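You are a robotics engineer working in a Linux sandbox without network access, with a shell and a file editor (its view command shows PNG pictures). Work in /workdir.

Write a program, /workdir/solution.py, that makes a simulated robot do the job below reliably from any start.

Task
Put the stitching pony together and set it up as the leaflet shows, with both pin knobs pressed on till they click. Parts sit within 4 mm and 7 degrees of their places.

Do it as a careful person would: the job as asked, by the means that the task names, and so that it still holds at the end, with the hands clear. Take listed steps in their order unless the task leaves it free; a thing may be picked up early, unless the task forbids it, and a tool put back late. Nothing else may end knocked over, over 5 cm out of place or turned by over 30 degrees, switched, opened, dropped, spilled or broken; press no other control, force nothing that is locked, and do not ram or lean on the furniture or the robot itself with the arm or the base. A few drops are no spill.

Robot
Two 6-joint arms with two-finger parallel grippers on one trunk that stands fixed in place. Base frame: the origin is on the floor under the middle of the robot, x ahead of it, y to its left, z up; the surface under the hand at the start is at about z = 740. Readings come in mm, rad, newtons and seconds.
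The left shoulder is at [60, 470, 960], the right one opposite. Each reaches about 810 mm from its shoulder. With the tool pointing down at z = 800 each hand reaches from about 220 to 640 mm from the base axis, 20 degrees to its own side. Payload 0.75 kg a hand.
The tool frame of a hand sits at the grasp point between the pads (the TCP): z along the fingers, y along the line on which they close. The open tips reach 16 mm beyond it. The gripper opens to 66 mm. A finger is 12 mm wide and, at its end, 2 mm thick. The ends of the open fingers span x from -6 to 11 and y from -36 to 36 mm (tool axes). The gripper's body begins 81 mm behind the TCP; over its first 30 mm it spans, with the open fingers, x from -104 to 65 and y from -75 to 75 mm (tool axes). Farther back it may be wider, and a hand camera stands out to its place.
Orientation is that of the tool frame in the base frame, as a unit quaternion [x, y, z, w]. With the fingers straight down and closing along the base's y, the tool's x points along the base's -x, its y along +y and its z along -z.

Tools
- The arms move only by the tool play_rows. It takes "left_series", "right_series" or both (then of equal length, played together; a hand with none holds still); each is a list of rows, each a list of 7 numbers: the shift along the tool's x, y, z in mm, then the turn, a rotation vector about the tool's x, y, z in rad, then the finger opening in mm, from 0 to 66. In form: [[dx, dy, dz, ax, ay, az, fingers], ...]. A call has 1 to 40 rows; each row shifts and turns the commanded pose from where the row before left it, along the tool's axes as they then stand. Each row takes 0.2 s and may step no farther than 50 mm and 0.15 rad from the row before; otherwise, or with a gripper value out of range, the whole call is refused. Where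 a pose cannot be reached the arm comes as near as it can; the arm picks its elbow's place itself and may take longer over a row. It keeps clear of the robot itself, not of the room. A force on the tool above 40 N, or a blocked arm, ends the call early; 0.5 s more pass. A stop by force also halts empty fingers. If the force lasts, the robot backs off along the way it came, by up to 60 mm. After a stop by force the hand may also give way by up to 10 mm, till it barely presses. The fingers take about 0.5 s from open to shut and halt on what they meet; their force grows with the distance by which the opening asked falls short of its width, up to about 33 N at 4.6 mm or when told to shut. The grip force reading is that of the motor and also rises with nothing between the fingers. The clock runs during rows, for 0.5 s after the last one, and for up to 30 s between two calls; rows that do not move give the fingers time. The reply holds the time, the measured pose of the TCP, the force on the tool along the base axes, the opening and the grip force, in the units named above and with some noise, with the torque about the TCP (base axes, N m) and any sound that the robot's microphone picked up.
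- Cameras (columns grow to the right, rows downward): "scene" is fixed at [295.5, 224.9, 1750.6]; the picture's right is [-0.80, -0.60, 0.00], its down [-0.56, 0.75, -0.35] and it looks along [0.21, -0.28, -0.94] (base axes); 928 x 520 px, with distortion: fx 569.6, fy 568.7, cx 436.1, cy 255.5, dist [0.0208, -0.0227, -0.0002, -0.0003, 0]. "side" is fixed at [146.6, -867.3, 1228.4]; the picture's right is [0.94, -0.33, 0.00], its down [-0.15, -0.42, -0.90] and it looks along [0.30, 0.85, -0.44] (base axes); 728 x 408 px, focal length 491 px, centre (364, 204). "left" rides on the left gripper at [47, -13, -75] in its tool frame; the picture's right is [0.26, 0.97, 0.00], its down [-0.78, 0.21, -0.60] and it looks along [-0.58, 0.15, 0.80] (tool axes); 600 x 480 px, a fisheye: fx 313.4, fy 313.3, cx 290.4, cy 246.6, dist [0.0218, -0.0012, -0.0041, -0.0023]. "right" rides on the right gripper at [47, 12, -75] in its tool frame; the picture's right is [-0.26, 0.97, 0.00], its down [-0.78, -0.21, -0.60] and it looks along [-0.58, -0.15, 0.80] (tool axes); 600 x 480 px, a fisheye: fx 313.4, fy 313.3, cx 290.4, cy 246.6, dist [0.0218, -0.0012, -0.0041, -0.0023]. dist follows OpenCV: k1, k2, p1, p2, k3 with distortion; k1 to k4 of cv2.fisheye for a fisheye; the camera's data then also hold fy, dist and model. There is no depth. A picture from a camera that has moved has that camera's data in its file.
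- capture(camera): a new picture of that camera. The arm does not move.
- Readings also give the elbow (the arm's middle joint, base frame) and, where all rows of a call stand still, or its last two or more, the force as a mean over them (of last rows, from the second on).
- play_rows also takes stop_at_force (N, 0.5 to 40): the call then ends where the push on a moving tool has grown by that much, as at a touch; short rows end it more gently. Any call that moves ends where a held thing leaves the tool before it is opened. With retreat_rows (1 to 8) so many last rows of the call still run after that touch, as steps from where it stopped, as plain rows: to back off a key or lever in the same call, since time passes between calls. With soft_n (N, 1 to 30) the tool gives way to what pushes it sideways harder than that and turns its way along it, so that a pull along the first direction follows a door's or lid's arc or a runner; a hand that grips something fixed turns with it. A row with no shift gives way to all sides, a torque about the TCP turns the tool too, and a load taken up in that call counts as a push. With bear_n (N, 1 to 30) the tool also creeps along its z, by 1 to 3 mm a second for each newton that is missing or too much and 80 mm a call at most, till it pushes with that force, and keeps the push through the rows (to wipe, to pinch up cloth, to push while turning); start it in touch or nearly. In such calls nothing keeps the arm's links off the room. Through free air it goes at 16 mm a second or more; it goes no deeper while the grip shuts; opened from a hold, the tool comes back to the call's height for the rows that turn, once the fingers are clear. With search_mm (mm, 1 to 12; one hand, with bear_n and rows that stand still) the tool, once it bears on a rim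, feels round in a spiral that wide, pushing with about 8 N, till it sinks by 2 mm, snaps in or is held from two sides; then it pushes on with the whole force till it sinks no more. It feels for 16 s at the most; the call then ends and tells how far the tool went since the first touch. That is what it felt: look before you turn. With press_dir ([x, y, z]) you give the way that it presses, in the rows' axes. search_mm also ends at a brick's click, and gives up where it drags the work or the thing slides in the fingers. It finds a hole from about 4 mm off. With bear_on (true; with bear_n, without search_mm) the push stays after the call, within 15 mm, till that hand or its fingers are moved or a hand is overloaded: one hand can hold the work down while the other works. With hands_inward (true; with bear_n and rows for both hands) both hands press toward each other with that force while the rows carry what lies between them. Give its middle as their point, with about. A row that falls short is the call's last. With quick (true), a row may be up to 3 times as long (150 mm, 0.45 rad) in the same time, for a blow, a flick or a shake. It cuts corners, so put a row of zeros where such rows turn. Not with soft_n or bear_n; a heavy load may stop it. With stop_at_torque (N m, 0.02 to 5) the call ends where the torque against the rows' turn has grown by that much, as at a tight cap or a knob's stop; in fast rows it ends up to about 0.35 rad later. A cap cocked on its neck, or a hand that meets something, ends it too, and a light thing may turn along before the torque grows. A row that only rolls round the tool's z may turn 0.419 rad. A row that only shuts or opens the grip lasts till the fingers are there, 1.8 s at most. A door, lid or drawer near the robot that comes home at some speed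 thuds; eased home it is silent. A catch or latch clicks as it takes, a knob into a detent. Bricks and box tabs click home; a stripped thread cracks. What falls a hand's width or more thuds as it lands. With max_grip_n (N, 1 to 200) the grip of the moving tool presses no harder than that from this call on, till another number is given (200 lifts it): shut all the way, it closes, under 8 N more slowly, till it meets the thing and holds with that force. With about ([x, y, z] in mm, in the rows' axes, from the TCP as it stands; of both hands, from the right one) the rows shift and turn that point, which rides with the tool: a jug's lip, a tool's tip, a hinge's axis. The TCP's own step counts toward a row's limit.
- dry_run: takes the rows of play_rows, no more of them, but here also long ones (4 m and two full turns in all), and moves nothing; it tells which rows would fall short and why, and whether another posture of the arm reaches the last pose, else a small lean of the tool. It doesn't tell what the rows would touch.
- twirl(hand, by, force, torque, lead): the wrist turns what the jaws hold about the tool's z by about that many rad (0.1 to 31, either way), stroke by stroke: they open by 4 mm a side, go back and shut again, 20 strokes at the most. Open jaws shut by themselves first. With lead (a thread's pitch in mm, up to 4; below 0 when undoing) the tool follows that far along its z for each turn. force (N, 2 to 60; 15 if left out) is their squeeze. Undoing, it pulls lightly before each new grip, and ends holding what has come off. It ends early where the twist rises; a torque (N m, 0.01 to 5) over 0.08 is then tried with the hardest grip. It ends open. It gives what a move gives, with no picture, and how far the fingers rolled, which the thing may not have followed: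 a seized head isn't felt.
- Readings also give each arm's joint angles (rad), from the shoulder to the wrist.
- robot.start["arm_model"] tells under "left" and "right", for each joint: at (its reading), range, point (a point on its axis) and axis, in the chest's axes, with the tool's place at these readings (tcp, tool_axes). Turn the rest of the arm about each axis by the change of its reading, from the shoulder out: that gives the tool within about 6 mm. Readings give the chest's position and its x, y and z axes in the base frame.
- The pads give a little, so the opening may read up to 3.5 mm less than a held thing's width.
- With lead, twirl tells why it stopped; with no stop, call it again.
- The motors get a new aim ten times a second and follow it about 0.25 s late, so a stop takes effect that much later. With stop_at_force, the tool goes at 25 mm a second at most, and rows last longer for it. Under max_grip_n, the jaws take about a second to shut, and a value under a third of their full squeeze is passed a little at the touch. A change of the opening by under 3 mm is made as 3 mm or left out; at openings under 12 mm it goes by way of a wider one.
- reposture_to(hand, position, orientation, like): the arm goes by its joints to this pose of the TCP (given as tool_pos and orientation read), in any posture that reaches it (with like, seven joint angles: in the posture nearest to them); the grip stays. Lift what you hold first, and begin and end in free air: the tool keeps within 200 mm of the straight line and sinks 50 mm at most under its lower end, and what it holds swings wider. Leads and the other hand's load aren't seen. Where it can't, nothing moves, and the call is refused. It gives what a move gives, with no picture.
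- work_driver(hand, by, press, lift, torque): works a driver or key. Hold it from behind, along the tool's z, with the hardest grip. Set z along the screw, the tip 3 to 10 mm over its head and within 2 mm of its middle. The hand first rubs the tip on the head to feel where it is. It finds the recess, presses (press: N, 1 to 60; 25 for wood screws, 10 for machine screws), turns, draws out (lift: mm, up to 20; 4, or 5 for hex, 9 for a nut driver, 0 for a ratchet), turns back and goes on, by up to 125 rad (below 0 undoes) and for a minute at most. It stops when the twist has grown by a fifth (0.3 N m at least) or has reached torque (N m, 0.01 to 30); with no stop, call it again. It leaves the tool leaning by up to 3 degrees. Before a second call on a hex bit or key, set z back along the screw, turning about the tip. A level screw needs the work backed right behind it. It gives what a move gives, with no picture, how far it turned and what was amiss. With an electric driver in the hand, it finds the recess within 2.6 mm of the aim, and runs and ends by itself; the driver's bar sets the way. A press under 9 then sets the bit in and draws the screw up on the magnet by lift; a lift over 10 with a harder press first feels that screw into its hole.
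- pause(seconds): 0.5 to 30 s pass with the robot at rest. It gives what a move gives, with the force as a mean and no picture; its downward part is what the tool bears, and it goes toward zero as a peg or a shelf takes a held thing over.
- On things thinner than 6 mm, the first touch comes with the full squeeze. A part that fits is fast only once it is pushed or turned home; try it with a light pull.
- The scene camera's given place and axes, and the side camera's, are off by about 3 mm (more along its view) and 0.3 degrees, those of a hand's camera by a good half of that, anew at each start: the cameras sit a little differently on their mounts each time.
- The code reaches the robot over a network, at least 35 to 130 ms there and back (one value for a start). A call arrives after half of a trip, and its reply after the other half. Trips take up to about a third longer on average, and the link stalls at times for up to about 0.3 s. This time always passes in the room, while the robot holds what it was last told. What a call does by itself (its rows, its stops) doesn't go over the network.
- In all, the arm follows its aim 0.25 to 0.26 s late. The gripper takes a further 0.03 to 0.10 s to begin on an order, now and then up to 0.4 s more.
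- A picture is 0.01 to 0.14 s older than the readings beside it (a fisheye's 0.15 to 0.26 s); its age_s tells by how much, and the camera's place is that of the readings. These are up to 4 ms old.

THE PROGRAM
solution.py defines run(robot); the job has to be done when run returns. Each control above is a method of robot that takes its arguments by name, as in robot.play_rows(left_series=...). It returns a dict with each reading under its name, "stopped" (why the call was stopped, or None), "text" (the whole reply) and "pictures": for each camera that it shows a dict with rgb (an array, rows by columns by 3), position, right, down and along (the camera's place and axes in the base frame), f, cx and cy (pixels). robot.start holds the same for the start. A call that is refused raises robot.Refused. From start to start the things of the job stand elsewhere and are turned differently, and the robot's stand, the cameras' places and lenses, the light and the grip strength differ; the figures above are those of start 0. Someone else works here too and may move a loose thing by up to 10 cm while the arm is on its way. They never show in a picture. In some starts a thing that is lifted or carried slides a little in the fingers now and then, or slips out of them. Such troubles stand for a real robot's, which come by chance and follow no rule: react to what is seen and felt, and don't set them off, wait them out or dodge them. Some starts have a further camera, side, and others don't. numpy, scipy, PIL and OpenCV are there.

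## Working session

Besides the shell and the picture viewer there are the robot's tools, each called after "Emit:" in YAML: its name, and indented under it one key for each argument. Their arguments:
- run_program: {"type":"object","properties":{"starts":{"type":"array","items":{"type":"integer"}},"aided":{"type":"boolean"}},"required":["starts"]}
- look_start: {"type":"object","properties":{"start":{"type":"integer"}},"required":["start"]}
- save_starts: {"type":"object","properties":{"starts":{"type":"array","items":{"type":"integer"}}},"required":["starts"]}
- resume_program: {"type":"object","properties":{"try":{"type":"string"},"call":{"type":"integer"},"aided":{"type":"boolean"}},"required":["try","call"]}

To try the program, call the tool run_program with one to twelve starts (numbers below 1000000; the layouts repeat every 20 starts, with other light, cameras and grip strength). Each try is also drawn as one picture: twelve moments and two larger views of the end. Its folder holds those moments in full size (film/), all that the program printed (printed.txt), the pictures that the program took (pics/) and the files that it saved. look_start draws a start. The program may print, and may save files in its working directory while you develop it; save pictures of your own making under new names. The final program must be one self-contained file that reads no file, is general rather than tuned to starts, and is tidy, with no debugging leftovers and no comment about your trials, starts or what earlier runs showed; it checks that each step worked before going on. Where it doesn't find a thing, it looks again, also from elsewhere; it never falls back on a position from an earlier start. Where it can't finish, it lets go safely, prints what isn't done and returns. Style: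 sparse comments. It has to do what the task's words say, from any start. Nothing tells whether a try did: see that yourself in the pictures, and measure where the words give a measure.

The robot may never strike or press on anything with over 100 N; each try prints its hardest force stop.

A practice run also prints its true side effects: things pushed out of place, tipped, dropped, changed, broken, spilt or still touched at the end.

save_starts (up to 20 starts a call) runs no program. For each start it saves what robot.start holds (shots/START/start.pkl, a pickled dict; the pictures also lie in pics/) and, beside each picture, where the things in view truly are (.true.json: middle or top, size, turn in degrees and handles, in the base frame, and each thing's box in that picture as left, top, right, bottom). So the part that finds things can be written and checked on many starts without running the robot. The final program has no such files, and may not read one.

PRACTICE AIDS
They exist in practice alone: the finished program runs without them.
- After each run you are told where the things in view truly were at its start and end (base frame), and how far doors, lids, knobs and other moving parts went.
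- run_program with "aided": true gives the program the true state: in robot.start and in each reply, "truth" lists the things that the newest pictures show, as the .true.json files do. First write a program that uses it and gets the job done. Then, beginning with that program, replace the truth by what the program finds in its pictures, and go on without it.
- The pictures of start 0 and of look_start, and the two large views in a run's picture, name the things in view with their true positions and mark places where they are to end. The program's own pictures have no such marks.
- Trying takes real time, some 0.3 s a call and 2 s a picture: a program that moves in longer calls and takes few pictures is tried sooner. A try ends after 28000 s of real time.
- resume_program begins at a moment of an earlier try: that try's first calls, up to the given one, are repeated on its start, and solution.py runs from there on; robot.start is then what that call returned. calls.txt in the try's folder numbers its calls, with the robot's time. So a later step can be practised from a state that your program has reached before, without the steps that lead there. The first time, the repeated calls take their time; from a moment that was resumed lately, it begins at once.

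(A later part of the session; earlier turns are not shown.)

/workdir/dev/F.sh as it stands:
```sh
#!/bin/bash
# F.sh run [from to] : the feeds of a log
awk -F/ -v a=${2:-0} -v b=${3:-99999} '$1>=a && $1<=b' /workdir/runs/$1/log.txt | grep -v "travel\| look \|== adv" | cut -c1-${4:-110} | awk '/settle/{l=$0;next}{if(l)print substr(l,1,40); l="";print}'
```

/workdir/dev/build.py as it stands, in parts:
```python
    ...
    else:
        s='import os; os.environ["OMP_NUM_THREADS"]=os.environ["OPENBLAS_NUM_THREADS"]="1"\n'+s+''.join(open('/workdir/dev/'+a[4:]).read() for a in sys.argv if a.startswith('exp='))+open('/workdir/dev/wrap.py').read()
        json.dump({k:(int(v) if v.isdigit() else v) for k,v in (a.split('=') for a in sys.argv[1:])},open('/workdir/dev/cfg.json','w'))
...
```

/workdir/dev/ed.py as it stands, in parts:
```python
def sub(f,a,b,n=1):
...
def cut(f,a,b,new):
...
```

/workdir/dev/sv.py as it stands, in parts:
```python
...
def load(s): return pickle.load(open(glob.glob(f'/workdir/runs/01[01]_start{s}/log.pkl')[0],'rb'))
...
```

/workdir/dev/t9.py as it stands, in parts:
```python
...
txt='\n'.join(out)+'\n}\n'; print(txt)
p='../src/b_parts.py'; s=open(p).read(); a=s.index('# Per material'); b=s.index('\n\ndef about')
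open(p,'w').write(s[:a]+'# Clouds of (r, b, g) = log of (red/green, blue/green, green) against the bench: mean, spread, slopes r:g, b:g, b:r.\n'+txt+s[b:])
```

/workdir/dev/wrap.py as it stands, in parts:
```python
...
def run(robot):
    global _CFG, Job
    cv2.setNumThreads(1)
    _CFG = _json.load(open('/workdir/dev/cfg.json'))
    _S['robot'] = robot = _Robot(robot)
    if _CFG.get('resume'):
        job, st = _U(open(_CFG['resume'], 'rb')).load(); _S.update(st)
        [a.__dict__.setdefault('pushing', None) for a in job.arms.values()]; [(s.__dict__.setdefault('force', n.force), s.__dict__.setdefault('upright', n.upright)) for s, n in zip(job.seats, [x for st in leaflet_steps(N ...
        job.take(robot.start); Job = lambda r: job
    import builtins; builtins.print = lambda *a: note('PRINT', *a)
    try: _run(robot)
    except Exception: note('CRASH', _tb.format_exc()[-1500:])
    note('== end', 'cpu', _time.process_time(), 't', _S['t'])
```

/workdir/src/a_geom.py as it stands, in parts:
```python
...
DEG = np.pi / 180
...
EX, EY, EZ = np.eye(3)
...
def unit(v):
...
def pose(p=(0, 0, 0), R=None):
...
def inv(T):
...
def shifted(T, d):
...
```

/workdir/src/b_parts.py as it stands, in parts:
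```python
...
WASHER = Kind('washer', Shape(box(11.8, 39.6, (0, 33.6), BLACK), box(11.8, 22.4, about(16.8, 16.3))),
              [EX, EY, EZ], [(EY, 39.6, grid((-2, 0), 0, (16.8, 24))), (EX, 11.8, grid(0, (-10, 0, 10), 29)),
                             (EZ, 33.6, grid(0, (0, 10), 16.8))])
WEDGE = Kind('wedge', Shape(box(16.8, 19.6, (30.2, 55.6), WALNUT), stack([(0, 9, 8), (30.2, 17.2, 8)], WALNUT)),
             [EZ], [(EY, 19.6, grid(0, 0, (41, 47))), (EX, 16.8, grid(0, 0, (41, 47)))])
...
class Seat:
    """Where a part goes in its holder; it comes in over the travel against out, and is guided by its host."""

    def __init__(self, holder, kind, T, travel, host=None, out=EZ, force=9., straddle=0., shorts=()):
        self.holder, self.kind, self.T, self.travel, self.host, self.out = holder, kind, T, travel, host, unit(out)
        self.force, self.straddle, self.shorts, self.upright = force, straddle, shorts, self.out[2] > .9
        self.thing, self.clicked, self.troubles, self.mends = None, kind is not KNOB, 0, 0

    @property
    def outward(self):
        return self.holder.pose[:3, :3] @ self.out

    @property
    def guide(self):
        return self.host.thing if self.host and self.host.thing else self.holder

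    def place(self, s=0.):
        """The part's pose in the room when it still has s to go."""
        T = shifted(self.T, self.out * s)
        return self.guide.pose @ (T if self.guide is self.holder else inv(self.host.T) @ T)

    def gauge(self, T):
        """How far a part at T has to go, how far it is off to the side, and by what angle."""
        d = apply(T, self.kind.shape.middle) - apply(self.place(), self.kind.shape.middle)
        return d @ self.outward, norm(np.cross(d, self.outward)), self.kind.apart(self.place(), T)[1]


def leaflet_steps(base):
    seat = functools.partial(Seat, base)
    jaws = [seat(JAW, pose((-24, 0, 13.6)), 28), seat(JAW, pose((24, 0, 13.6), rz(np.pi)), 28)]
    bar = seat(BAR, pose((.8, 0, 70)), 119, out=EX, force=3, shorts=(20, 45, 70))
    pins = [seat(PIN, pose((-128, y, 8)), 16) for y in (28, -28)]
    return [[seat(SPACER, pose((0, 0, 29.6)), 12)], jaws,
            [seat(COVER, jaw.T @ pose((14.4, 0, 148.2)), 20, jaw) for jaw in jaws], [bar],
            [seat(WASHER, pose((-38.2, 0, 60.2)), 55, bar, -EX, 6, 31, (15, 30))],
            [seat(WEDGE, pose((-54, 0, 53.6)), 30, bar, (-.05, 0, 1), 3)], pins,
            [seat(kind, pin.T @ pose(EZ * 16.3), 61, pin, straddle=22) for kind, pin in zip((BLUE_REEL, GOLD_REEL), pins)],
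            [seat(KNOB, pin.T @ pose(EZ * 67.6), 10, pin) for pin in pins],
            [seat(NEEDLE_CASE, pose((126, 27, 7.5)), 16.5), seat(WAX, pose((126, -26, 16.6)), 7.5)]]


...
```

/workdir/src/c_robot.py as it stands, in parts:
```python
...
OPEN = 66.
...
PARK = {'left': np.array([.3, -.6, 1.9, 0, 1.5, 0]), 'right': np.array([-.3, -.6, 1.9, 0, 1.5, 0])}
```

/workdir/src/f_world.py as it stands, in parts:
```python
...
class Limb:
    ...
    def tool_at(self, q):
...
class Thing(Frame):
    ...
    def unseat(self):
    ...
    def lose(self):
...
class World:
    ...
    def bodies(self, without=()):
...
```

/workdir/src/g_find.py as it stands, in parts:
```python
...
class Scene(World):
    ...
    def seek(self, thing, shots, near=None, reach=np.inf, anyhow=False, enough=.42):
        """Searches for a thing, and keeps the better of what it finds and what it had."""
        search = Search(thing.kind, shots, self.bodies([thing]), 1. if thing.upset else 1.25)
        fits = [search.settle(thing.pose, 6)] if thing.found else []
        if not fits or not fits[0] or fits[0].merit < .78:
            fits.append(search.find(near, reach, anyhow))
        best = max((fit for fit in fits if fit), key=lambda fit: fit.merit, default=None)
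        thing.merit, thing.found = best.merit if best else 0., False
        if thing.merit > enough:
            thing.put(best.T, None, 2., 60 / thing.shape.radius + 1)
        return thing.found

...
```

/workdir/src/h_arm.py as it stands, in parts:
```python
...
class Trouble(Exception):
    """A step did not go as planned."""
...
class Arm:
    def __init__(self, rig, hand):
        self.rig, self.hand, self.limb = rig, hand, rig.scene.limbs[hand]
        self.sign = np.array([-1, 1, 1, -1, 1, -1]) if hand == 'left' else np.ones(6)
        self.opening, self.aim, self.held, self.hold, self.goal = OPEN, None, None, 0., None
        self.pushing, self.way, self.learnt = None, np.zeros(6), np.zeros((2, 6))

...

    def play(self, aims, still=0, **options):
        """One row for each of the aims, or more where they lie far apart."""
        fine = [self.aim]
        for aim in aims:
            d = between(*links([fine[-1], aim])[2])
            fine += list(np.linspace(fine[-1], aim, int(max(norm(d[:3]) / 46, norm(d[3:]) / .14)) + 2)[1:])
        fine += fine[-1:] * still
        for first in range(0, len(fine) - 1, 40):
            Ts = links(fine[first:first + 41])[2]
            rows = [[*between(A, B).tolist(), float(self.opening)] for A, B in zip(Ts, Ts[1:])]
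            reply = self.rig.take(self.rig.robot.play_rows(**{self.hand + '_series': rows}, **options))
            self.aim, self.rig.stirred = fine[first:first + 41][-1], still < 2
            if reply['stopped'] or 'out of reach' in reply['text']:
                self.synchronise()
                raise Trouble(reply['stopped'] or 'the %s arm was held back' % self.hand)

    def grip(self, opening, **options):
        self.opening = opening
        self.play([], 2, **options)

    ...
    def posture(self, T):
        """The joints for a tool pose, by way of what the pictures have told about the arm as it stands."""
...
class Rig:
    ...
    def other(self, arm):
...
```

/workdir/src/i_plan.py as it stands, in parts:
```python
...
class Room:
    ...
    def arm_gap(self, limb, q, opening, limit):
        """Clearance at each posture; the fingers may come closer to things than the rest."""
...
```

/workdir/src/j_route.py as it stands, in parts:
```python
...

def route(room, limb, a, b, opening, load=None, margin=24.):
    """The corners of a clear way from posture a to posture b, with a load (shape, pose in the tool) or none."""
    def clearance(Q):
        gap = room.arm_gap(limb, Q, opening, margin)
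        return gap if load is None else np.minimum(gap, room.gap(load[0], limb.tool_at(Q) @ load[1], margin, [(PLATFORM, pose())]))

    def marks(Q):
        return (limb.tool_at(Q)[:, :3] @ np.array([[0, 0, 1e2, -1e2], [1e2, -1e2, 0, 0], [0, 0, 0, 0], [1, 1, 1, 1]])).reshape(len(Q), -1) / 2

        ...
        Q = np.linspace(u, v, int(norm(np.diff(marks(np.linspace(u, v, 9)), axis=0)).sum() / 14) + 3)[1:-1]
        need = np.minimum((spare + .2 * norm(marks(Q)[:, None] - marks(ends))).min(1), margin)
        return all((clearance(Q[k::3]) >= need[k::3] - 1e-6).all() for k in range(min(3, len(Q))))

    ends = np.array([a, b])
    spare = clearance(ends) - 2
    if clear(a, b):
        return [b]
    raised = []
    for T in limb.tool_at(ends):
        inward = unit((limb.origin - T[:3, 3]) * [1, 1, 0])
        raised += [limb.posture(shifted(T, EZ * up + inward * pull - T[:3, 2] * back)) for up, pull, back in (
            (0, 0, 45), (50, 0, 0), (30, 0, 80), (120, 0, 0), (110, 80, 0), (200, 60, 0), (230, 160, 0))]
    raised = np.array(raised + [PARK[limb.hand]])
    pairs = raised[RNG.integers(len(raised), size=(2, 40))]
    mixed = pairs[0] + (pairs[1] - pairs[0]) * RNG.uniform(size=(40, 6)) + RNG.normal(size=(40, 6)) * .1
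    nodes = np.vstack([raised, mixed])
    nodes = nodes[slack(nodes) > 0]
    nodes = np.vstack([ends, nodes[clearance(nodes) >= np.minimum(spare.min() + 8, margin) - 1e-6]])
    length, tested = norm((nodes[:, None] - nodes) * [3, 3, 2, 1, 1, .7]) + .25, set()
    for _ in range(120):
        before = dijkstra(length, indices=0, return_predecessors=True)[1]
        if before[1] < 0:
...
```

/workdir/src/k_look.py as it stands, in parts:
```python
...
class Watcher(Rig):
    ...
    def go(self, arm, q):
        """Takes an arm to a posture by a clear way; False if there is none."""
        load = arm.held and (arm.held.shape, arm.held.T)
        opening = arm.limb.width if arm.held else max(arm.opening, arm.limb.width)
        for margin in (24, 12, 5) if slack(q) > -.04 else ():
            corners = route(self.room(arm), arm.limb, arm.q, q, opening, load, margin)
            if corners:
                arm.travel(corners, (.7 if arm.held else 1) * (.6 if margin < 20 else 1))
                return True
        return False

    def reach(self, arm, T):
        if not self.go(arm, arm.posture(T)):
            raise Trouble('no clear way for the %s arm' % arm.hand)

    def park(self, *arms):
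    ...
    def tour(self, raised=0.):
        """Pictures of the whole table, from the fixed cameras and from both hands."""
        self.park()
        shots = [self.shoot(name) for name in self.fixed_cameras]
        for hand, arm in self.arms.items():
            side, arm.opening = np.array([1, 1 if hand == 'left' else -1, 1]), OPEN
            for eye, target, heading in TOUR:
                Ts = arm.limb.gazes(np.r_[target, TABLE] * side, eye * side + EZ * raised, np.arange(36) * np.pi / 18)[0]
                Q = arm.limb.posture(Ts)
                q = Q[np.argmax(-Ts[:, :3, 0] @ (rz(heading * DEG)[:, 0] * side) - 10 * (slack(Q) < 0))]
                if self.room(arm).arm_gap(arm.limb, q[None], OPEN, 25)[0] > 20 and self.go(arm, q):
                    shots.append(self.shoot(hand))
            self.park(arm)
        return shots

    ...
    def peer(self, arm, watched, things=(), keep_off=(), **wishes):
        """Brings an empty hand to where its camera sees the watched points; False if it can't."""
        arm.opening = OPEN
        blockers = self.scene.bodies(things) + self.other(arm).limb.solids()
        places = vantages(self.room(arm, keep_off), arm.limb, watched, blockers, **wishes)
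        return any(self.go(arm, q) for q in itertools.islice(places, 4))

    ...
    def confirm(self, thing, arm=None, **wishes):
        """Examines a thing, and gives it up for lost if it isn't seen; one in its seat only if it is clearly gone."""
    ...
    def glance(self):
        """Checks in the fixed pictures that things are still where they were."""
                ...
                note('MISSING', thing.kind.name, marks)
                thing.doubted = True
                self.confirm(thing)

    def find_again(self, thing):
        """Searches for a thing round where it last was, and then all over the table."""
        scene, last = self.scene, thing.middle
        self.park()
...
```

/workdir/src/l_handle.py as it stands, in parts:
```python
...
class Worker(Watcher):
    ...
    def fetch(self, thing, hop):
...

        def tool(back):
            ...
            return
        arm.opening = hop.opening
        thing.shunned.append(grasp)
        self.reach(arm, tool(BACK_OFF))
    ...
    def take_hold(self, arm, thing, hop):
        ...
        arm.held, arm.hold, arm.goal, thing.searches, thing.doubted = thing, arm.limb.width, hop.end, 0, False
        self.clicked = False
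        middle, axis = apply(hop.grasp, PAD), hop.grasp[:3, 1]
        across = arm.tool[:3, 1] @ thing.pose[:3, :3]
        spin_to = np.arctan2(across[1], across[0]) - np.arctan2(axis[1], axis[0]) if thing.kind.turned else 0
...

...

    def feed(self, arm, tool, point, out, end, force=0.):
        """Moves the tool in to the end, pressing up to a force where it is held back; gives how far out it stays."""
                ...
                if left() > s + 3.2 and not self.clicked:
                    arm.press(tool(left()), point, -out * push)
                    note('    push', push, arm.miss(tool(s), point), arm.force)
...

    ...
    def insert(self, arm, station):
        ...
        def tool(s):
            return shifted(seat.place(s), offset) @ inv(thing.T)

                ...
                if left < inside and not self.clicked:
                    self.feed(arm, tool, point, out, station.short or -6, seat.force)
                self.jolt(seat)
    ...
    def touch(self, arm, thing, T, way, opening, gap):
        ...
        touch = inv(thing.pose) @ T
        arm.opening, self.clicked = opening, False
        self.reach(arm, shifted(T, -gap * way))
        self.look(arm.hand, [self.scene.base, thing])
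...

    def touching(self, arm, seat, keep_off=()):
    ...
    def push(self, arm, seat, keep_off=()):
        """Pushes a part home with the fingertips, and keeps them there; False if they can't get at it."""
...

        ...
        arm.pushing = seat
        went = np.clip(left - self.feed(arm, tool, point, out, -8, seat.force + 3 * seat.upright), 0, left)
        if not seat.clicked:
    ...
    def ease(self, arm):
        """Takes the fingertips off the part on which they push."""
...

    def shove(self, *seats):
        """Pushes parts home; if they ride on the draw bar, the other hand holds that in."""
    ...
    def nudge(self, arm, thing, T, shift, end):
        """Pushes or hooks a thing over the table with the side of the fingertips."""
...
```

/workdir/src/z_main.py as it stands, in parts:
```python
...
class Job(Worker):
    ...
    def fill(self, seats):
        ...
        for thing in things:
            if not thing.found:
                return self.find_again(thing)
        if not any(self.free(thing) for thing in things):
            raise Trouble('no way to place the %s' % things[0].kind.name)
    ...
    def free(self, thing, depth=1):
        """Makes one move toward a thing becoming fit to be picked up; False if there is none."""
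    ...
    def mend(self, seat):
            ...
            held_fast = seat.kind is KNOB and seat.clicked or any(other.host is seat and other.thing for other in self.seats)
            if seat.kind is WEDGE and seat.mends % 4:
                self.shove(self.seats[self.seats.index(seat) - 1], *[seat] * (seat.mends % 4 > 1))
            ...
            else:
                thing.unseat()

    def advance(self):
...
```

```bash
cd /workdir; bash dev/F.sh 026_start4 640 1010 150 | grep -v "^[0-9/]* *$" | cut -c1-150 | awk 'NR<=230'
```

```text
640/224   feed 30.73 [0.0 0.6 -0.8] [-7.5 3.8 0.7]
641/224   feed 27.73 [-0.1 0.3 -0.4] [-7.4 3.7 1.0]
642/224   feed 24.73 [-0.2 0.1 -0.4] [-8.1 3.7 0.4]
643/224   feed 21.73 [-0.2 0.0 -1.0] [-7.3 4.5 1.4]
644/224   feed 18.73 [0.4 0.8 -0.3] [-7.4 3.7 1.7]
645/224   feed 15.73 [0.2 0.7 0.1] [-4.5 2.7 0.6]
646/224   feed 12.73 [-0.4 1.8 -1.3] [-5.7 4.0 1.4]
647/224   feed 9.73 [-0.3 -0.1 -0.7] [-6.9 3.7 -0.2]
648/224   feed 6.73 [0.1 0.8 -1.0] [-7.7 5.1 -0.2]
649/224   feed 3.73 [0.3 0.4 -0.8] [-4.5 3.7 1.5]
650/224   feed 0.73 [-0.1 0.8 -0.6] [-6.8 4.0 1.2]
651/224   feed -2.27 [0.1 0.7 -1.0] [-7.2 5.6 1.2]
652/224   feed -6.00 [1.6 4.0 -1.3] [-8.7 7.1 1.6]
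653/224     push 3 [1.9 3.9 -1.3] [8.0 -2.2 -2.2]
654/224     push 6 [1.9 3.9 -0.9] [2.6 1.7 -4.9]
656/225   gauge -1.87 0.97 1.62
662/226   SHOVED draw bar [-1.5 1.3 1.5]
663/227   SEATED washer True [-1.0 0.6 0.6] [0.6 1.0 -0.5 -0.0 -0.8 0.3]
665/229 MISSING washer (0.21 nan)
668/230 PLAN wedge (left) 4.72 grasp [-9.7 0.0 54.7] [0.6 -0.0 -0.8] 19.60 0
678/233   settle 1 [-0.1 0.2 -0.4] 0.28 
681/234   gripped 18.90 19.60
683/235   draw 1.67
684/235   draw 1.51
686/236   lifted 18.90 [-0.1 0.0 1.5 -0.9 -0.3 -0.0]
686/236   deliver wedge seat [515.8 136.0 793.6] [0.0 -0.0 1.0]
697/242   doubt [0.6 0.6 0.3 0.8 0.8 0.7]
699/242   settle 2 [0.5 0.3 -0.7] 0.34 [
700/242   feed 28.83 [-1.3 -0.1 -1.0] [-7.1 2.4 0.8]
701/242   feed 25.83 [-0.8 -0.6 0.8] [-2.8 1.3 2.3]
702/242   feed 23.00 [-1.0 -0.6 -0.3] [-3.3 2.4 1.3]
703/242   feed 19.69 [-1.1 -0.2 0.9] [0.4 0.7 2.0]
704/242   feed 16.69 [-1.0 -0.2 0.3] [-1.5 1.7 1.8]
705/242   feed 13.69 [-0.4 -0.5 1.7] [1.8 0.2 2.9]
706/242   feed 10.69 [-0.2 -0.7 2.5] [1.1 0.2 2.1]
707/242   feed 7.69 [-0.5 -1.3 2.2] [0.6 -0.5 2.6]
708/242   feed 4.69 [-0.3 -1.7 3.7] [-0.1 1.2 4.9]
709/242     push 3 [-0.2 -1.2 3.1] [4.4 -1.1 5.3]
710/242   feed 1.69 [0.3 -1.5 6.0] [-1.7 2.3 7.2]
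711/242     push 3 [0.4 -1.3 5.7] [1.0 0.5 7.0]
714/244   gauge 8.50 0.69 1.38
720/246   SEATED wedge True [8.8 0.8 3.8] [0.6 1.1 8.9 0.2 1.5 -2.6]
727/250 MEND wedge 8.67 0.78 3.53
728/250   SHOVE draw bar right 0.88 0.14
734/251   settle 4 [0.5 -0.8 -0.3] 0.27 
735/251   feed 3.71 [0.5 -1.2 -1.5] [-5.9 -3.7 3.5]
736/251   feed 0.71 [0.2 -0.4 -1.0] [-5.0 -3.5 3.1]
737/251   feed -2.29 [1.8 -2.4 -0.8] [-5.9 -3.1 3.3]
738/251   feed -5.29 [4.3 -5.0 -1.3] [-5.9 -6.5 3.8]
739/251     push 3 [3.5 -4.6 -1.0] [6.9 4.0 -5.7]
739/251   SHOVE washer left 1.04 0.66
745/252   settle 4 [0.2 -0.2 -0.6] 0.22 
746/252   feed 3.84 [-0.7 0.2 -0.1] [-5.3 2.2 3.6]
747/252   feed 0.84 [-0.7 1.0 -0.5] [-5.5 2.0 2.2]
748/252   feed -2.16 [0.9 3.1 -1.5] [-6.6 3.2 3.7]
749/252   feed -5.16 [2.6 5.3 -1.7] [-6.4 5.1 2.9]
750/252     push 3 [2.5 5.2 -1.6] [3.4 -0.3 -3.6]
751/252     push 6 [1.6 5.3 -0.9] [3.8 0.5 -5.8]
754/253   SHOVED washer [-1.6 0.5 1.4]
757/254   SHOVED draw bar [-1.1 1.2 1.3]
764/258 MEND wedge 8.84 1.65 2.24
765/258   SHOVE draw bar right -1.16 0.14
769/259   settle 2 [0.4 0.1 -0.5] 0.39 [
770/259   feed 1.95 [0.9 -0.0 2.3] [-4.7 -2.0 0.2]
771/259   feed -1.05 [1.5 -1.9 -0.8] [-5.8 -4.0 3.2]
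772/259   feed -4.05 [3.4 -4.5 -1.0] [-7.3 -6.8 3.3]
773/259     push 3 [3.0 -4.5 -0.8] [7.1 2.9 -5.7]
773/259   SHOVE washer left -1.63 0.86
777/260   settle 2 [0.2 -1.0 0.5] 0.32 [
778/260   feed 1.04 [1.3 0.9 1.8] [-3.7 2.0 1.4]
779/260   feed -1.96 [2.1 3.7 -0.2] [-5.0 4.1 2.1]
780/260     push 3 [1.9 3.4 1.7] [4.8 -1.0 -2.4]
781/260     push 6 [2.0 3.3 2.3] [-1.2 2.0 -1.4]
784/261   SHOVED washer [1.2 1.1 10.9]
784/261   SHOVE wedge left 8.38 0.15
785/261   TEXT stopped in row 26 (left hand): the held thing left the tool; the commanded pose is now the measured one ()
786/261 TROUBLE stopped in row 26 (left hand): the held thing left the tool; the commanded pose is now the measured one
790/262   SHOVED draw bar [-1.4 1.2 1.5]
794/264 MISSING draw bar (0.20 nan)
797/265 MISSING needle case (0.00 0.27)
804/269 HINT needle case True 0.90 [430.8 237.9 748.9]
811/272 FOUND needle case True 0.89 [430.7 238.1 748.9] [-0.0 -1.0 0.0]
816/274 MEND washer 3.36 0.98 1.88
817/274   SHOVE draw bar right 1.75 0.17
820/275   settle 1 [0.0 -0.7 1.0] 0.53 [
821/275   feed 2.67 [1.9 -1.2 0.0] [-5.9 -4.4 3.1]
822/275   feed -0.33 [3.0 -2.6 0.1] [-6.4 -5.1 3.1]
823/275   feed -3.33 [5.7 -5.2 -0.2] [-6.0 -6.3 3.1]
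824/275     push 3 [2.7 -5.8 -0.7] [8.8 5.2 -6.7]
824/275   SHOVE washer left -0.75 1.29
828/276   settle 2 [0.7 0.6 0.6] 0.32 [1
829/276   feed 3.52 [-0.1 -0.1 -0.9] [-5.7 1.2 2.0]
830/276   feed 0.52 [-0.1 -0.3 0.0] [-5.7 2.3 2.7]
831/276   feed -2.48 [-0.3 1.2 0.0] [-6.3 3.2 4.2]
832/276   feed -5.48 [2.1 3.3 -0.9] [-6.2 3.0 4.2]
833/276     push 3 [2.6 3.3 0.2] [5.8 -1.1 -3.8]
834/276     push 6 [2.2 3.3 1.3] [6.2 0.0 -4.6]
837/277   SHOVED washer [0.6 0.4 3.2]
840/278   SHOVED draw bar [-0.1 0.2 0.9]
847/282 MEND wedge 8.98 1.59 2.34
848/282   SHOVE draw bar right -0.12 0.16
851/283   settle 1 [0.2 0.3 0.3] 0.18 [0
852/283   feed 1.71 [1.4 -0.8 0.0] [-4.8 -3.8 3.1]
853/283   feed -1.29 [2.2 -1.7 0.5] [-7.1 -4.8 2.4]
854/283   feed -4.29 [4.1 -4.5 -0.3] [-6.8 -7.2 4.6]
855/283     push 3 [2.8 -4.2 1.2] [6.4 2.6 -4.5]
855/283   SHOVE washer left 0.21 0.75
858/284   settle 1 [-0.5 -0.1 -0.2] 0.25
859/284   feed 3.30 [-0.0 -0.1 -0.6] [-3.7 2.0 0.9]
860/284   feed 0.30 [2.1 0.7 1.8] [-6.0 2.1 3.0]
861/284   feed -2.70 [2.0 3.6 1.2] [1.9 1.3 2.4]
862/284     push 3 [1.6 3.5 1.3] [0.5 0.1 -1.7]
863/284     push 6 [1.6 3.4 1.6] [2.9 0.4 -3.7]
866/285   SHOVED washer [-0.2 0.6 5.1]
866/285   SHOVE wedge left 8.61 0.15
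866/285 TROUBLE no clear way for the left arm
871/286   SHOVED draw bar [-1.0 1.3 0.6]
886/294 MEND wedge 9.49 0.63 3.31
888/296 PLAN wedge (left) 4.50 grasp [-10.6 0.0 53.4] [0.7 -0.0 -0.7] 19.60 0
898/299   settle 1 [0.9 0.0 -0.2] 0.33 [
901/300   gripped 18.90 19.60
903/301   draw -8.04
909/302   SEATED wedge True [6.4 3.3 4.4] [-5.7 1.3 5.4 -1.4 3.3 -2.0]
915/306 MEND wedge 6.83 1.76 2.14
916/306   SHOVE draw bar right -0.57 0.16
919/307   settle 1 [-0.1 -0.1 0.2] 0.50 
920/307   feed 2.09 [1.8 -1.4 -0.3] [-7.0 -4.5 3.3]
921/307   feed -0.91 [2.6 -1.7 -2.0] [-2.6 -1.8 2.2]
922/307   feed -3.91 [3.5 -4.1 -1.3] [-5.6 -5.0 3.4]
923/307     push 3 [3.4 -3.9 -0.1] [6.8 4.1 -5.7]
923/307   SHOVE washer left -0.42 1.03
927/308   settle 2 [-0.7 -0.0 -0.1] 0.09
928/308   feed 1.98 [0.2 -0.3 -0.7] [-5.1 1.8 1.6]
929/308   feed -1.02 [1.2 1.9 -0.2] [-2.2 3.1 -0.5]
930/308   feed -4.02 [2.9 4.4 0.2] [-1.1 2.4 -3.3]
931/308     push 3 [1.8 4.3 1.6] [3.8 0.9 -2.7]
932/308     push 6 [1.9 4.2 1.6] [2.5 1.9 -3.3]
935/309   SHOVED washer [-0.5 1.1 3.8]
938/310   SHOVED draw bar [-0.8 0.6 0.6]
945/314 MEND wedge 7.11 0.70 3.15
946/314   SHOVE draw bar right -0.75 0.16
952/315   settle 4 [0.5 -1.0 0.2] 0.51 [
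953/315   feed 3.04 [0.0 -0.7 -0.2] [-4.7 -3.9 2.6]
954/315   feed 0.04 [0.0 -0.8 -0.9] [-6.1 -4.4 3.4]
955/315   feed -2.96 [2.4 -2.9 -0.9] [-6.9 -5.5 3.1]
956/315   feed -5.96 [5.1 -5.6 -1.5] [-7.3 -7.1 3.8]
957/315     push 3 [3.1 -5.5 0.9] [7.7 3.2 -4.8]
957/315   SHOVE washer left 0.00 0.86
961/316   settle 2 [-0.6 -1.1 -0.3] 0.29
962/316   feed 1.90 [0.9 1.3 -0.8] [-5.7 1.9 3.7]
963/316   feed -1.10 [3.6 2.9 1.0] [-2.2 1.9 1.2]
964/316   feed -4.10 [3.7 5.0 -0.0] [-0.8 1.4 2.0]
965/316     push 3 [1.9 5.0 0.1] [2.3 -1.6 -2.3]
966/316     push 6 [2.2 5.0 0.6] [5.4 -0.7 -3.9]
969/317   SHOVED washer [0.9 0.3 4.3]
969/317   SHOVE wedge left 6.19 0.14
973/318   settle 2 [1.1 0.2 -0.5] 0.81 [
974/318   feed 7.70 [1.7 1.6 0.6] [6.8 -4.3 -3.5]
975/318   feed 4.70 [3.1 4.7 -0.3] [3.9 -1.4 -0.3]
976/318   feed 1.70 [4.8 7.3 -2.6] [4.8 -2.1 -1.0]
977/318   feed -1.30 [5.3 7.9 -0.3] [-4.2 3.7 -1.5]
978/318   feed -4.30 [6.2 7.7 0.9] [-0.6 1.5 -2.6]
979/318   feed -8.00 [3.7 6.2 -0.7] [2.8 0.1 -1.2]
982/319   SHOVED wedge [0.0 0.6 3.0]
985/320   SHOVED draw bar [-2.1 0.6 1.3]
987/322 MISSING base (0.22 nan)
992/324 MISSING rack (nan 0.29)
994/325 MISSING pin tray (0.16 0.09)
997/326   TEXT stopped in row 16 (left hand): the force on the tool passed its limit at 67 N (the readings are from after the stop); the commanded pos
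998/326   TEXT None (stops so far: 1, the hardest at 67 N)
998/326 TROUBLE stopped in row 16 (left hand): the force on the tool passed its limit at 67 N (the readings are from after the stop); the commanded po
999/326   TEXT None (stops so far: 1, the hardest at 67 N)
1000/326   TEXT None (stops so far: 1, the hardest at 67 N)
1002/328 MISSING jaw (0.00 0.19)
1003/328   TEXT None (stops so far: 1, the hardest at 67 N)
1005/329   TEXT None (stops so far: 1, the hardest at 67 N)
1006/330 MISSING cover (0.00 0.00)
1007/330   TEXT None (stops so far: 1, the hardest at 67 N)
1009/331   TEXT None (stops so far: 1, the hardest at 67 N)
1010/332 MISSING cover (0.00 0.08)
```

```bash
cd /workdir; python3 - <<'E'
import json
d=json.load(open('shots/4/pics/000_scene.true.json')) if __import__('os').path.exists('shots/4/pics/000_scene.true.json') else None
import glob
print(glob.glob('shots/4/pics/*'))
for f in glob.glob('shots/4/pics/*scene*.true.json'):
    d=json.load(open(f))
    for t in (d if isinstance(d,list) else d.get('things',d)): print(t)
E
```

```text
['shots/4/pics/000_scene.png', 'shots/4/pics/000_left.json', 'shots/4/pics/000_left.png', 'shots/4/pics/000_side.true.json', 'shots/4/pics/000_scene.json', 'shots/4/pics/000_scene.true.json', 'shots/4/pics/000_right.true.json', 'shots/4/pics/000_right.png', 'shots/4/pics/000_left.true.json', 'shots/4/pics/000_side.json', 'shots/4/pics/000_right.json', 'shots/4/pics/000_side.png']
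{'name': 'stitching pony base', 'centre': [514.0, 79.0, 761.0], 'size': [320.0, 110.0, 42.0], 'yaw': -90.0, 'tilt': 0, 'foot_top_z': [740.0, 782.0], 'box': [352, 158, 521, 292]}
{'name': 'spacer block', 'centre': [555.0, 367.0, 781.0], 'size': [31.0, 44.0, 82.0], 'yaw': -112.0, 'tilt': 0, 'foot_top_z': [740.0, 822.0], 'box': [283, 107, 320, 148]}
{'name': 'pony jaw', 'centre': [364.0, 334.0, 754.0], 'size': [28.0, 44.0, 168.0], 'yaw': 58.0, 'tilt': 90, 'foot_top_z': [740.0, 768.0], 'box': [244, 185, 282, 233]}
{'name': 'leather jaw cover', 'centre': [520.0, -235.0, 751.0], 'size': [18.0, 51.0, 23.0], 'yaw': 39.0, 'tilt': 0, 'foot_top_z': [740.0, 763.0], 'box': [568, 294, 600, 310]}
{'name': 'pony jaw', 'centre': [608.0, 311.0, 831.0], 'size': [28.0, 44.0, 168.0], 'yaw': -90.0, 'tilt': 0, 'foot_top_z': [747.0, 915.0], 'box': [318, 72, 358, 136]}
{'name': 'leather jaw cover', 'centre': [604.0, -114.0, 751.0], 'size': [18.0, 51.0, 23.0], 'yaw': -84.0, 'tilt': 0, 'foot_top_z': [740.0, 763.0], 'box': [535, 216, 555, 246]}
{'name': 'draw bar', 'centre': [370.0, -80.0, 747.0], 'size': [175.0, 34.0, 14.0], 'yaw': -79.0, 'tilt': 0, 'foot_top_z': [740.0, 754.0], 'box': [422, 316, 518, 357]}
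{'name': 'leather washer', 'centre': [505.0, -138.0, 757.0], 'size': [12.0, 40.0, 34.0], 'yaw': -150.0, 'tilt': 0, 'foot_top_z': [740.0, 774.0], 'box': [521, 279, 546, 289]}
{'name': 'wedge', 'centre': [302.0, 132.0, 768.0], 'size': [17.0, 20.0, 56.0], 'yaw': 146.0, 'tilt': 0, 'foot_top_z': [740.0, 796.0], 'box': [343, 311, 354, 318]}
{'name': 'reel pin', 'centre': [362.0, 206.0, 785.0], 'size': [14.0, 14.0, 77.0], 'yaw': -88.0, 'tilt': 0, 'foot_top_z': [747.0, 824.0]}
{'name': 'thread reel', 'centre': [667.0, -188.0, 764.0], 'size': [38.0, 38.0, 49.0], 'yaw': -91.0, 'tilt': 0, 'foot_top_z': [740.0, 789.0], 'box': [584, 206, 612, 232]}
{'name': 'reel pin', 'centre': [364.0, 160.0, 785.0], 'size': [14.0, 14.0, 77.0], 'yaw': -88.0, 'tilt': 0, 'foot_top_z': [747.0, 824.0]}
{'name': 'thread reel', 'centre': [597.0, -214.0, 764.0], 'size': [38.0, 38.0, 49.0], 'yaw': 128.0, 'tilt': 0, 'foot_top_z': [740.0, 789.0], 'box': [580, 246, 609, 271]}
{'name': 'needle case', 'centre': [426.0, 185.0, 771.0], 'size': [18.0, 18.0, 62.0], 'yaw': -162.0, 'tilt': 0, 'foot_top_z': [740.0, 802.0], 'box': [348, 229, 363, 245]}
{'name': 'beeswax block', 'centre': [724.0, -178.0, 752.0], 'size': [34.0, 22.0, 24.0], 'yaw': 130.0, 'tilt': 0, 'foot_top_z': [740.0, 764.0], 'box': [593, 183, 617, 200]}
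{'name': 'pin knob', 'centre': [300.0, -31.0, 749.0], 'size': [21.0, 21.0, 18.0], 'yaw': -28.0, 'tilt': 0, 'foot_top_z': [740.0, 758.0], 'box': [422, 351, 434, 363]}
```

```bash
cd /workdir/dev; ls ../runs/026_start4/snap7*; python3 t25.py 026 "(-50,0,85)" 32 243r 243 249r 249 250r 250 258r 258
```

```text
../runs/026_start4/snap720.pkl
../runs/026_start4/snap757.pkl
../runs/026_start4/snap791.pkl
```

View /workdir/v/a.png

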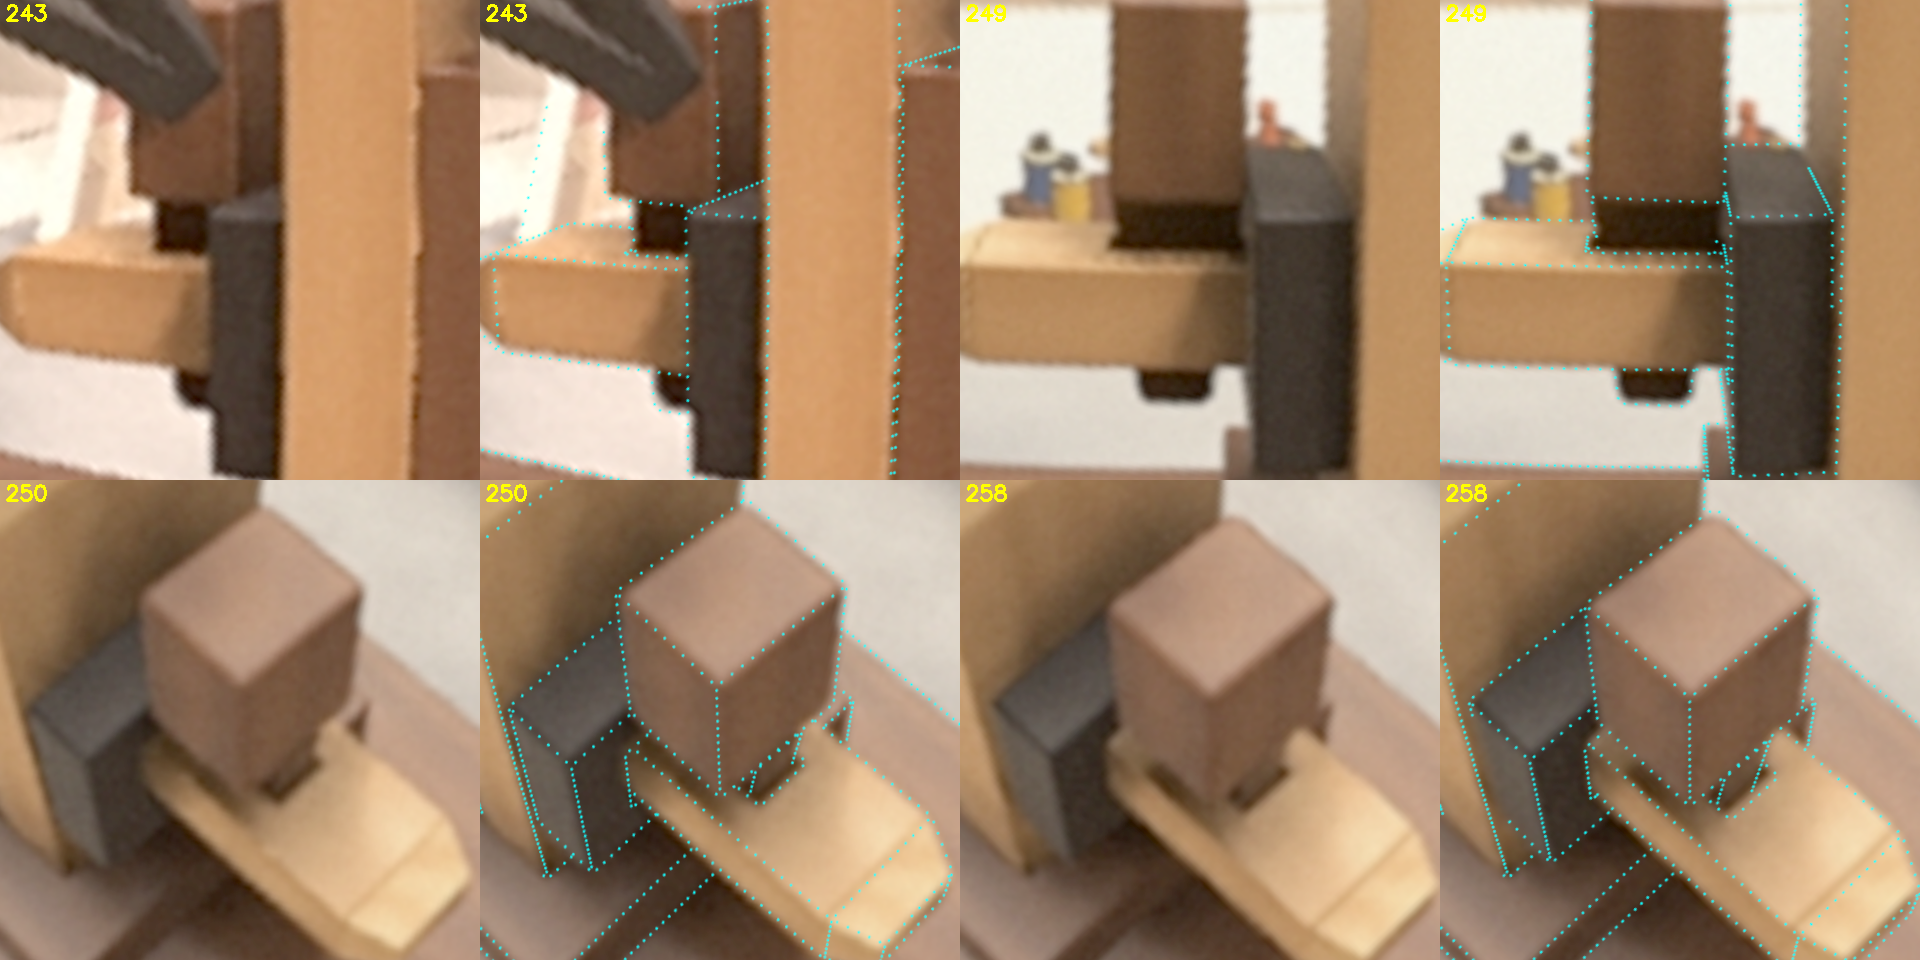

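```bash
cd /workdir; cat runs/026_start4/printed.txt | head -30; tail -5 runs/026_start4/calls.txt; cat dev/ed.py dev/t13.py
```

```text
3031 5833.2 s play_rows
3032 5833.2 s capture
3033 5837.5 s play_rows
3034 5837.5 s capture
3035 5840.4 s play_rows
def sub(f,a,b,n=1):
    f='/workdir/src/'+f if not f.startswith('/') else f
    s=open(f).read(); assert s.count(a)>=1,(f,a); assert n==0 or s.count(a)==1,('many',f,a); open(f,'w').write(s.replace(a,b))
def cut(f,a,b,new):
    f='/workdir/src/'+f
    s=open(f).read(); i=s.index(a); j=s.index(b,i+1) if b else len(s); open(f,'w').write(s[:i]+new+s[j:])
"""offline dry executive: t13.py S..."""
from sv import *
import sys
class Dry(Job):
    def __init__(self,s):
        self.scene=W=world(s); W.things=W.things[:21]; self.steps=leaflet_steps(W.base); self.seats=[x for st in self.steps for x in st]
        self.vetted={}; self.base_stood,self.base_suits=W.base.middle,False; self.out=[]; self.surveyed=self.inspected=True; self.arms={h:Arm(self,h) for h in HANDS}
        for h,l in W.limbs.items(): l.read(PARK[h],OPEN)
    def glance(self): pass
    def inspect(self): pass
    def confirm(self,thing,*a,**k): return True
    def fetch(self,th,hop):
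        if th is self.scene.base: th.put(shifted(th.T,hop.start.way)); self.out.append(f'DRAG({hop.hand} {hop.start.way.round()})'); return
        if not hop.end:
            a=self.arms[hop.hand]; a.held,a.hold=th,hop.width; T0=th.T; th.T,th.parent=inv(hop.grasp),a.limb.tool; a.limb.read(a.limb.posture(T0@hop.grasp),OPEN)
            st=self.refuge(a); a.held=None; a.limb.read(PARK[a.hand],OPEN); th.put(st.T); self.out.append(f'FRAIL({th.kind.name} {hop.start.price():.1f} {th.middle.round()})'); return
        st=hop.end; th.put(st.T); th.T=st.T; final=st.seat and st.seat.holder is self.scene.base
        if final: th.seat,st.seat.thing,st.seat.clicked=st.seat,th,True
        if final and th.kind is WASHER: st.seat.host.snug=False
        self.out.append(th.kind.name[:3]+hop.hand[0].upper()+(f'{hop.cost-HOP:.0f}' if final else 'k' if st.seat else '~')+(f's{st.short}' if st.short else ''))
    def shove(self,seat):
        th,out=seat.thing,seat.outward; left=seat.gauge(th.pose)[0]; room=Room(self.scene,[th])
        c=min(touches(th,room,a.limb,foremost(th,out),-out,seat.straddle,left)[1] for a in self.arms.values())
        self.out.append(f'shove{c:.0f}'); th.T=seat.place(); seat.snug=True
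    def nudge(self,arm,th,T,shift,end):
        self.out.append(f'NUDGE({th.kind.name} {shift.round()} {th.kind.apart(end,th.pose)[1]/DEG:.0f})'); th.put(end); th.nudged+=1
    def dry(self):
        for _ in range(70):
            try:
                if not self.advance(): break
            except Trouble as e:
                self.out.append(f'FAIL({e})'); seat=self.current; th=[p for p in self.scene.parts if not p.seat and p.kind is seat.kind][0]
                th.put(seat.place()); th.seat,seat.thing,seat.clicked=seat,th,True
if __name__=='__main__':
  for s in map(int,sys.argv[1:]):
    job=Dry(s); t=time.time(); job.dry(); print(s,round(time.time()-t),' '.join(job.out),flush=True)
```

```bash
cd /workdir/dev; cp -r ../src /tmp/src_bak3; cat > /tmp/e1.py <<'E'
from ed import *
sub('j_route.py','''def route(room,''','''def retreats(limb, q):
    """Postures near q with the hand drawn back or raised, the nearest first."""
    T = limb.tool_at(q)
    inward = unit((limb.origin - T[:3, 3]) * [1, 1, 0])
    return [limb.posture(shifted(T, EZ * up + inward * pull - T[:3, 2] * back)) for up, pull, back in (
        (0, 0, 45), (50, 0, 0), (30, 0, 80), (120, 0, 0), (110, 80, 0), (200, 60, 0), (230, 160, 0))]


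def route(room,''')
cut('j_route.py','''    raised = []
''','''    pairs = raised[''','''    raised = np.array(retreats(limb, a) + retreats(limb, b) + [PARK[limb.hand]])
''')
sub('k_look.py','''        opening = arm.limb.width if arm.held else max(arm.opening, arm.limb.width)
''','')
sub('k_look.py','arm.q, q, opening, load','arm.q, q, arm.limb.width if arm.held else arm.opening, load')
sub('k_look.py','''    def reach(self, arm, T):''','''    def spread(self, arm, opening):
        """Sets the empty fingers to an opening, after drawing back as far as that needs."""
        if abs(opening - arm.opening) > 1:
            Q, room = np.array([arm.q] + retreats(arm.limb, arm.q)), self.room(arm)
            gap = np.min([room.arm_gap(arm.limb, Q, width, 9) for width in np.linspace(arm.opening, opening, 5)], 0)
            if gap[0] < 7 and not any(self.go(arm, q) for q in Q[gap >= 7]):
                raise Trouble('no room to move the %s fingers' % arm.hand)
            arm.opening = opening

    def reach(self, arm, T):''')
sub('k_look.py','''            side, arm.opening = np.array([1, 1 if hand == 'left' else -1, 1]), OPEN
''','''            side = np.array([1, 1 if hand == 'left' else -1, 1])
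            self.spread(arm, OPEN)
''')
sub('k_look.py','''        arm.opening = OPEN
        blockers''','''        self.spread(arm, OPEN)
        blockers''')
sub('l_handle.py','''        arm.opening = hop.opening
''','''        self.spread(arm, hop.opening)
''')
sub('l_handle.py','''        arm.opening, self.clicked = opening, False
''','''        self.clicked = False
        self.spread(arm, opening)
''')
sub('h_arm.py','''        fine = [self.aim]
        for aim''','''        fine = [self.aim] * (1 + (self.opening != self.told))
        self.told = self.opening
        for aim''')
sub('h_arm.py','''self.opening, self.aim, self.held, self.hold, self.goal = OPEN, None, None, 0., None''','''self.opening, self.told, self.aim, self.held, self.hold, self.goal = OPEN, OPEN, None, None, 0., None''')
sub('h_arm.py','''        self.play([], 2, **options)''','''        self.play([], 1)
        self.rig.stirred = False''')
sub('h_arm.py','def grip(self, opening, **options)','def grip(self, opening)')
sub('h_arm.py','def play(self, aims, still=0, **options)','def play(self, aims, still=0)')
sub('h_arm.py',"rows}, **options))","rows}))")
# lean
sub('b_parts.py','straddle=0., shorts=()):','straddle=0., shorts=(), lean=(0, 0, 0)):')
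sub('b_parts.py','''        self.thing, self.clicked, self.troubles''','''        self.lean = np.array(lean, float)
        self.thing, self.clicked, self.troubles''')
sub('b_parts.py','''    @property
    def guide''','''    @property
    def sideward(self):
        """The way in which the part is urged aside as it goes in, to miss a ledge."""
        return self.holder.pose[:3, :3] @ self.lean

    @property
    def guide''')
sub('b_parts.py','30, bar, (-.05, 0, 1), 3)','30, bar, (-.03, 0, 1), lean=(-.35, 0, 0))')
sub('l_handle.py','def feed(self, arm, tool, point, out, end, force=0.):','def feed(self, arm, tool, point, out, end, force=0., lean=0.):')
sub('l_handle.py','point, -out * push)','point, (lean - out) * push)')
sub('l_handle.py','return shifted(seat.place(s), offset) @ inv(thing.T)','return shifted(seat.place(s), offset + 4 * seat.sideward) @ inv(thing.T)')
sub('l_handle.py','station.short or -6, seat.force)','station.short or -6, seat.force, seat.sideward)')
sub('l_handle.py','out, -8, seat.force + 3 * seat.upright), 0, left)','out, -8, seat.force + 3 * seat.upright, seat.sideward), 0, left)')
cut('l_handle.py','    def shove(self, *seats):','    def nudge(','''    def shove(self, seat):
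        """Pushes a part home; for the washer, the other hand holds the draw bar in."""
        bar = seat.kind is WASHER and seat.host
        self.park()
        arm = min(self.arms.values(), key=lambda arm: min(self.touching(arm, seat)[1], 99) + (
            bar and min(self.touching(self.other(arm), bar)[1], 30)))
        if bar and not self.push(self.other(arm), bar) and self.push(arm, bar):
            self.ease(arm)
        if not self.push(arm, seat):
            raise Trouble('no way to push the %s home' % seat.kind.name)
        self.ease(arm)
        self.ease(self.other(arm))

''')
cut('z_main.py','            if seat.kind is WEDGE and seat.mends % 4:','            else:\n                thing.unseat()','''            within = aside < 4.5 and tilt < 14 * DEG and left < seat.travel
            if seat.kind is WEDGE and within and seat.mends % 3 == 2:
                self.shove(self.seats[self.seats.index(seat) - 1])
            elif held_fast or within and (seat.mends % 4 or seat.kind is WEDGE):
                self.shove(seat)
''')
# glance
sub('k_look.py','''                thing.doubted = True
                self.confirm(thing)
''','''                thing.doubted = True
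                if thing.kind.fixture:
                    thing.lose()
                    return self.find_again(thing)
                self.confirm(thing)
''')
sub('g_find.py','self.bodies([thing]), 1. if thing.upset','self.bodies([thing] + [t for t in self.things if t.parent is thing]), 1. if thing.upset')
sub('z_main.py','''            if not thing.found:
                return self.find_again(thing)
''','''            if not thing.found and thing.searches < 4:
                return self.find_again(thing)
''')
sub('z_main.py','if not any(self.free(thing) for thing in things):','if not any(self.free(thing) for thing in things if thing.found):')
sub('/workdir/dev/wrap.py',"[a.__dict__.setdefault('pushing', None) for a in job.arms.values()]; [(s.__dict__.setdefault('force', n.force), s.__dict__.setdefault('upright', n.upright)) for s, n in zip(job.seats, [x for st in leaflet_steps(None) for x in st])]",
"[(a.__dict__.setdefault('pushing', None), a.__dict__.setdefault('told', a.opening)) for a in job.arms.values()]; [s.__dict__.update({k: v for k, v in n.__dict__.items() if k not in s.__dict__ or k in ('force', 'out', 'T', 'lean')}) for s, n in zip(job.seats, [x for st in leaflet_steps(None) for x in st])]")
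E
PYTHONPATH=. python3 /tmp/e1.py; ls ../runs/026_start4/snap6*; python3 build.py resume=/workdir/runs/026_start4/snap663.pkl seats=8 calls=800
```

```text
../runs/026_start4/snap663.pkl
```

Emit:
resume_program:
  try: "026_start4"
  call: 663

```text
start 4: the program ran to its end; ended at 998 s after 57 calls; force stops 0; side effects: none; picture: runs/027_start4/film.png
truly, at the start (base frame, mm): stitching pony base middle [514.0, 79.0, 761.0], turned -90.0 degrees; spacer block middle [555.0, 367.0, 781.0], turned -112.0 degrees; pony jaw middle [364.0, 334.0, 754.0], turned 58.0 degrees; leather jaw cover middle [520.0, -235.0, 751.0], turned 39.0 degrees; pony jaw middle [608.0, 311.0, 831.0], turned -90.0 degrees; leather jaw cover middle [604.0, -114.0, 751.0], turned -84.0 degrees; draw bar middle [370.0, -80.0, 747.0], turned -79.0 degrees; leather washer middle [505.0, -138.0, 757.0], turned -150.0 degrees; wedge middle [302.0, 132.0, 768.0], turned 146.0 degrees; reel pin middle [362.0, 206.0, 785.0], turned -88.0 degrees; thread reel middle [667.0, -188.0, 764.0], turned -91.0 degrees; reel pin middle [364.0, 160.0, 785.0], turned -88.0 degrees; thread reel middle [597.0, -214.0, 764.0], turned 128.0 degrees; needle case middle [426.0, 185.0, 771.0], turned -162.0 degrees; beeswax block middle [724.0, -178.0, 752.0], turned 130.0 degrees; pin knob middle [300.0, -31.0, 749.0], turned -28.0 degrees
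truly, at the end (base frame, mm): stitching pony base middle [514.0, 79.0, 761.0], turned -90.0 degrees; spacer block middle [514.0, 79.0, 811.0], turned -90.0 degrees; pony jaw middle [514.0, 97.0, 838.0], turned 90.0 degrees; leather jaw cover middle [514.0, 69.0, 913.0], turned -90.0 degrees; pony jaw middle [514.0, 61.0, 838.0], turned -90.0 degrees; leather jaw cover middle [514.0, 88.0, 913.0], turned -90.0 degrees; draw bar middle [514.0, 78.0, 817.0], turned -91.0 degrees; leather washer middle [515.0, 118.0, 817.0], turned 89.0 degrees; wedge middle [514.0, 133.0, 834.0], turned -91.0 degrees; reel pin middle [362.0, 206.0, 785.0], turned -88.0 degrees; thread reel middle [667.0, -188.0, 764.0], turned -91.0 degrees; reel pin middle [364.0, 160.0, 785.0], turned -88.0 degrees; thread reel middle [597.0, -214.0, 764.0], turned 128.0 degrees; needle case middle [426.0, 185.0, 771.0], turned -162.0 degrees; beeswax block middle [724.0, -178.0, 752.0], turned 130.0 degrees; pin knob middle [300.0, -31.0, 749.0], turned -28.0 degrees
```

```bash
cd /workdir; bash dev/F.sh 027_start4 686 1010 150 | cut -c1-150; cd dev; python3 t25.py 027 "(-50,0,85)" 32 241r 241 243r 243 245r 245 246r 246
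```

```text
695/242   doubt [0.7 0.8 0.5 0.8 0.8 0.6]
697/242   settle 2 [-0.1 -0.0 0.9] 0.23 
698/242   feed 30.40 [1.0 0.1 0.9] [-2.2 1.6 1.7]
699/242   feed 27.40 [0.9 -0.7 3.1] [-3.4 2.4 3.8]
700/242   feed 24.40 [2.4 -1.6 5.8] [0.1 0.7 7.7]
701/242   TEXT stopped in row 4 (left hand): it sank and bears again, or is held from two sides; the commanded pose is now the measured one (the left 
702/242   FELT wedge 12.17 [-3.4 -0.2 0.0]
703/242   feed 9.17 [1.1 -0.6 3.0] [-8.1 5.1 3.3]
704/242   feed 6.17 [2.7 -0.7 5.3] [-6.5 2.7 6.4]
705/242     push 3.00 [2.0 0.2 5.3] [-2.9 1.4 4.3]
706/242     push 6.00 [1.2 0.9 5.1] [-3.2 0.7 6.5]
707/242     push 9.00 [0.9 1.0 4.7] [1.6 -1.8 9.4]
710/244   gauge 12.77 1.66 2.83
716/246   SEATED wedge True [12.4 0.9 1.8] [-1.4 -0.5 12.7 0.3 1.9 1.0]
720/246 PRINT Not done: wedge, reel pin, reel pin, blue reel, gold reel, knob, knob, needle case, beeswax
720/246 == end cpu 5.18 t 998.10
```

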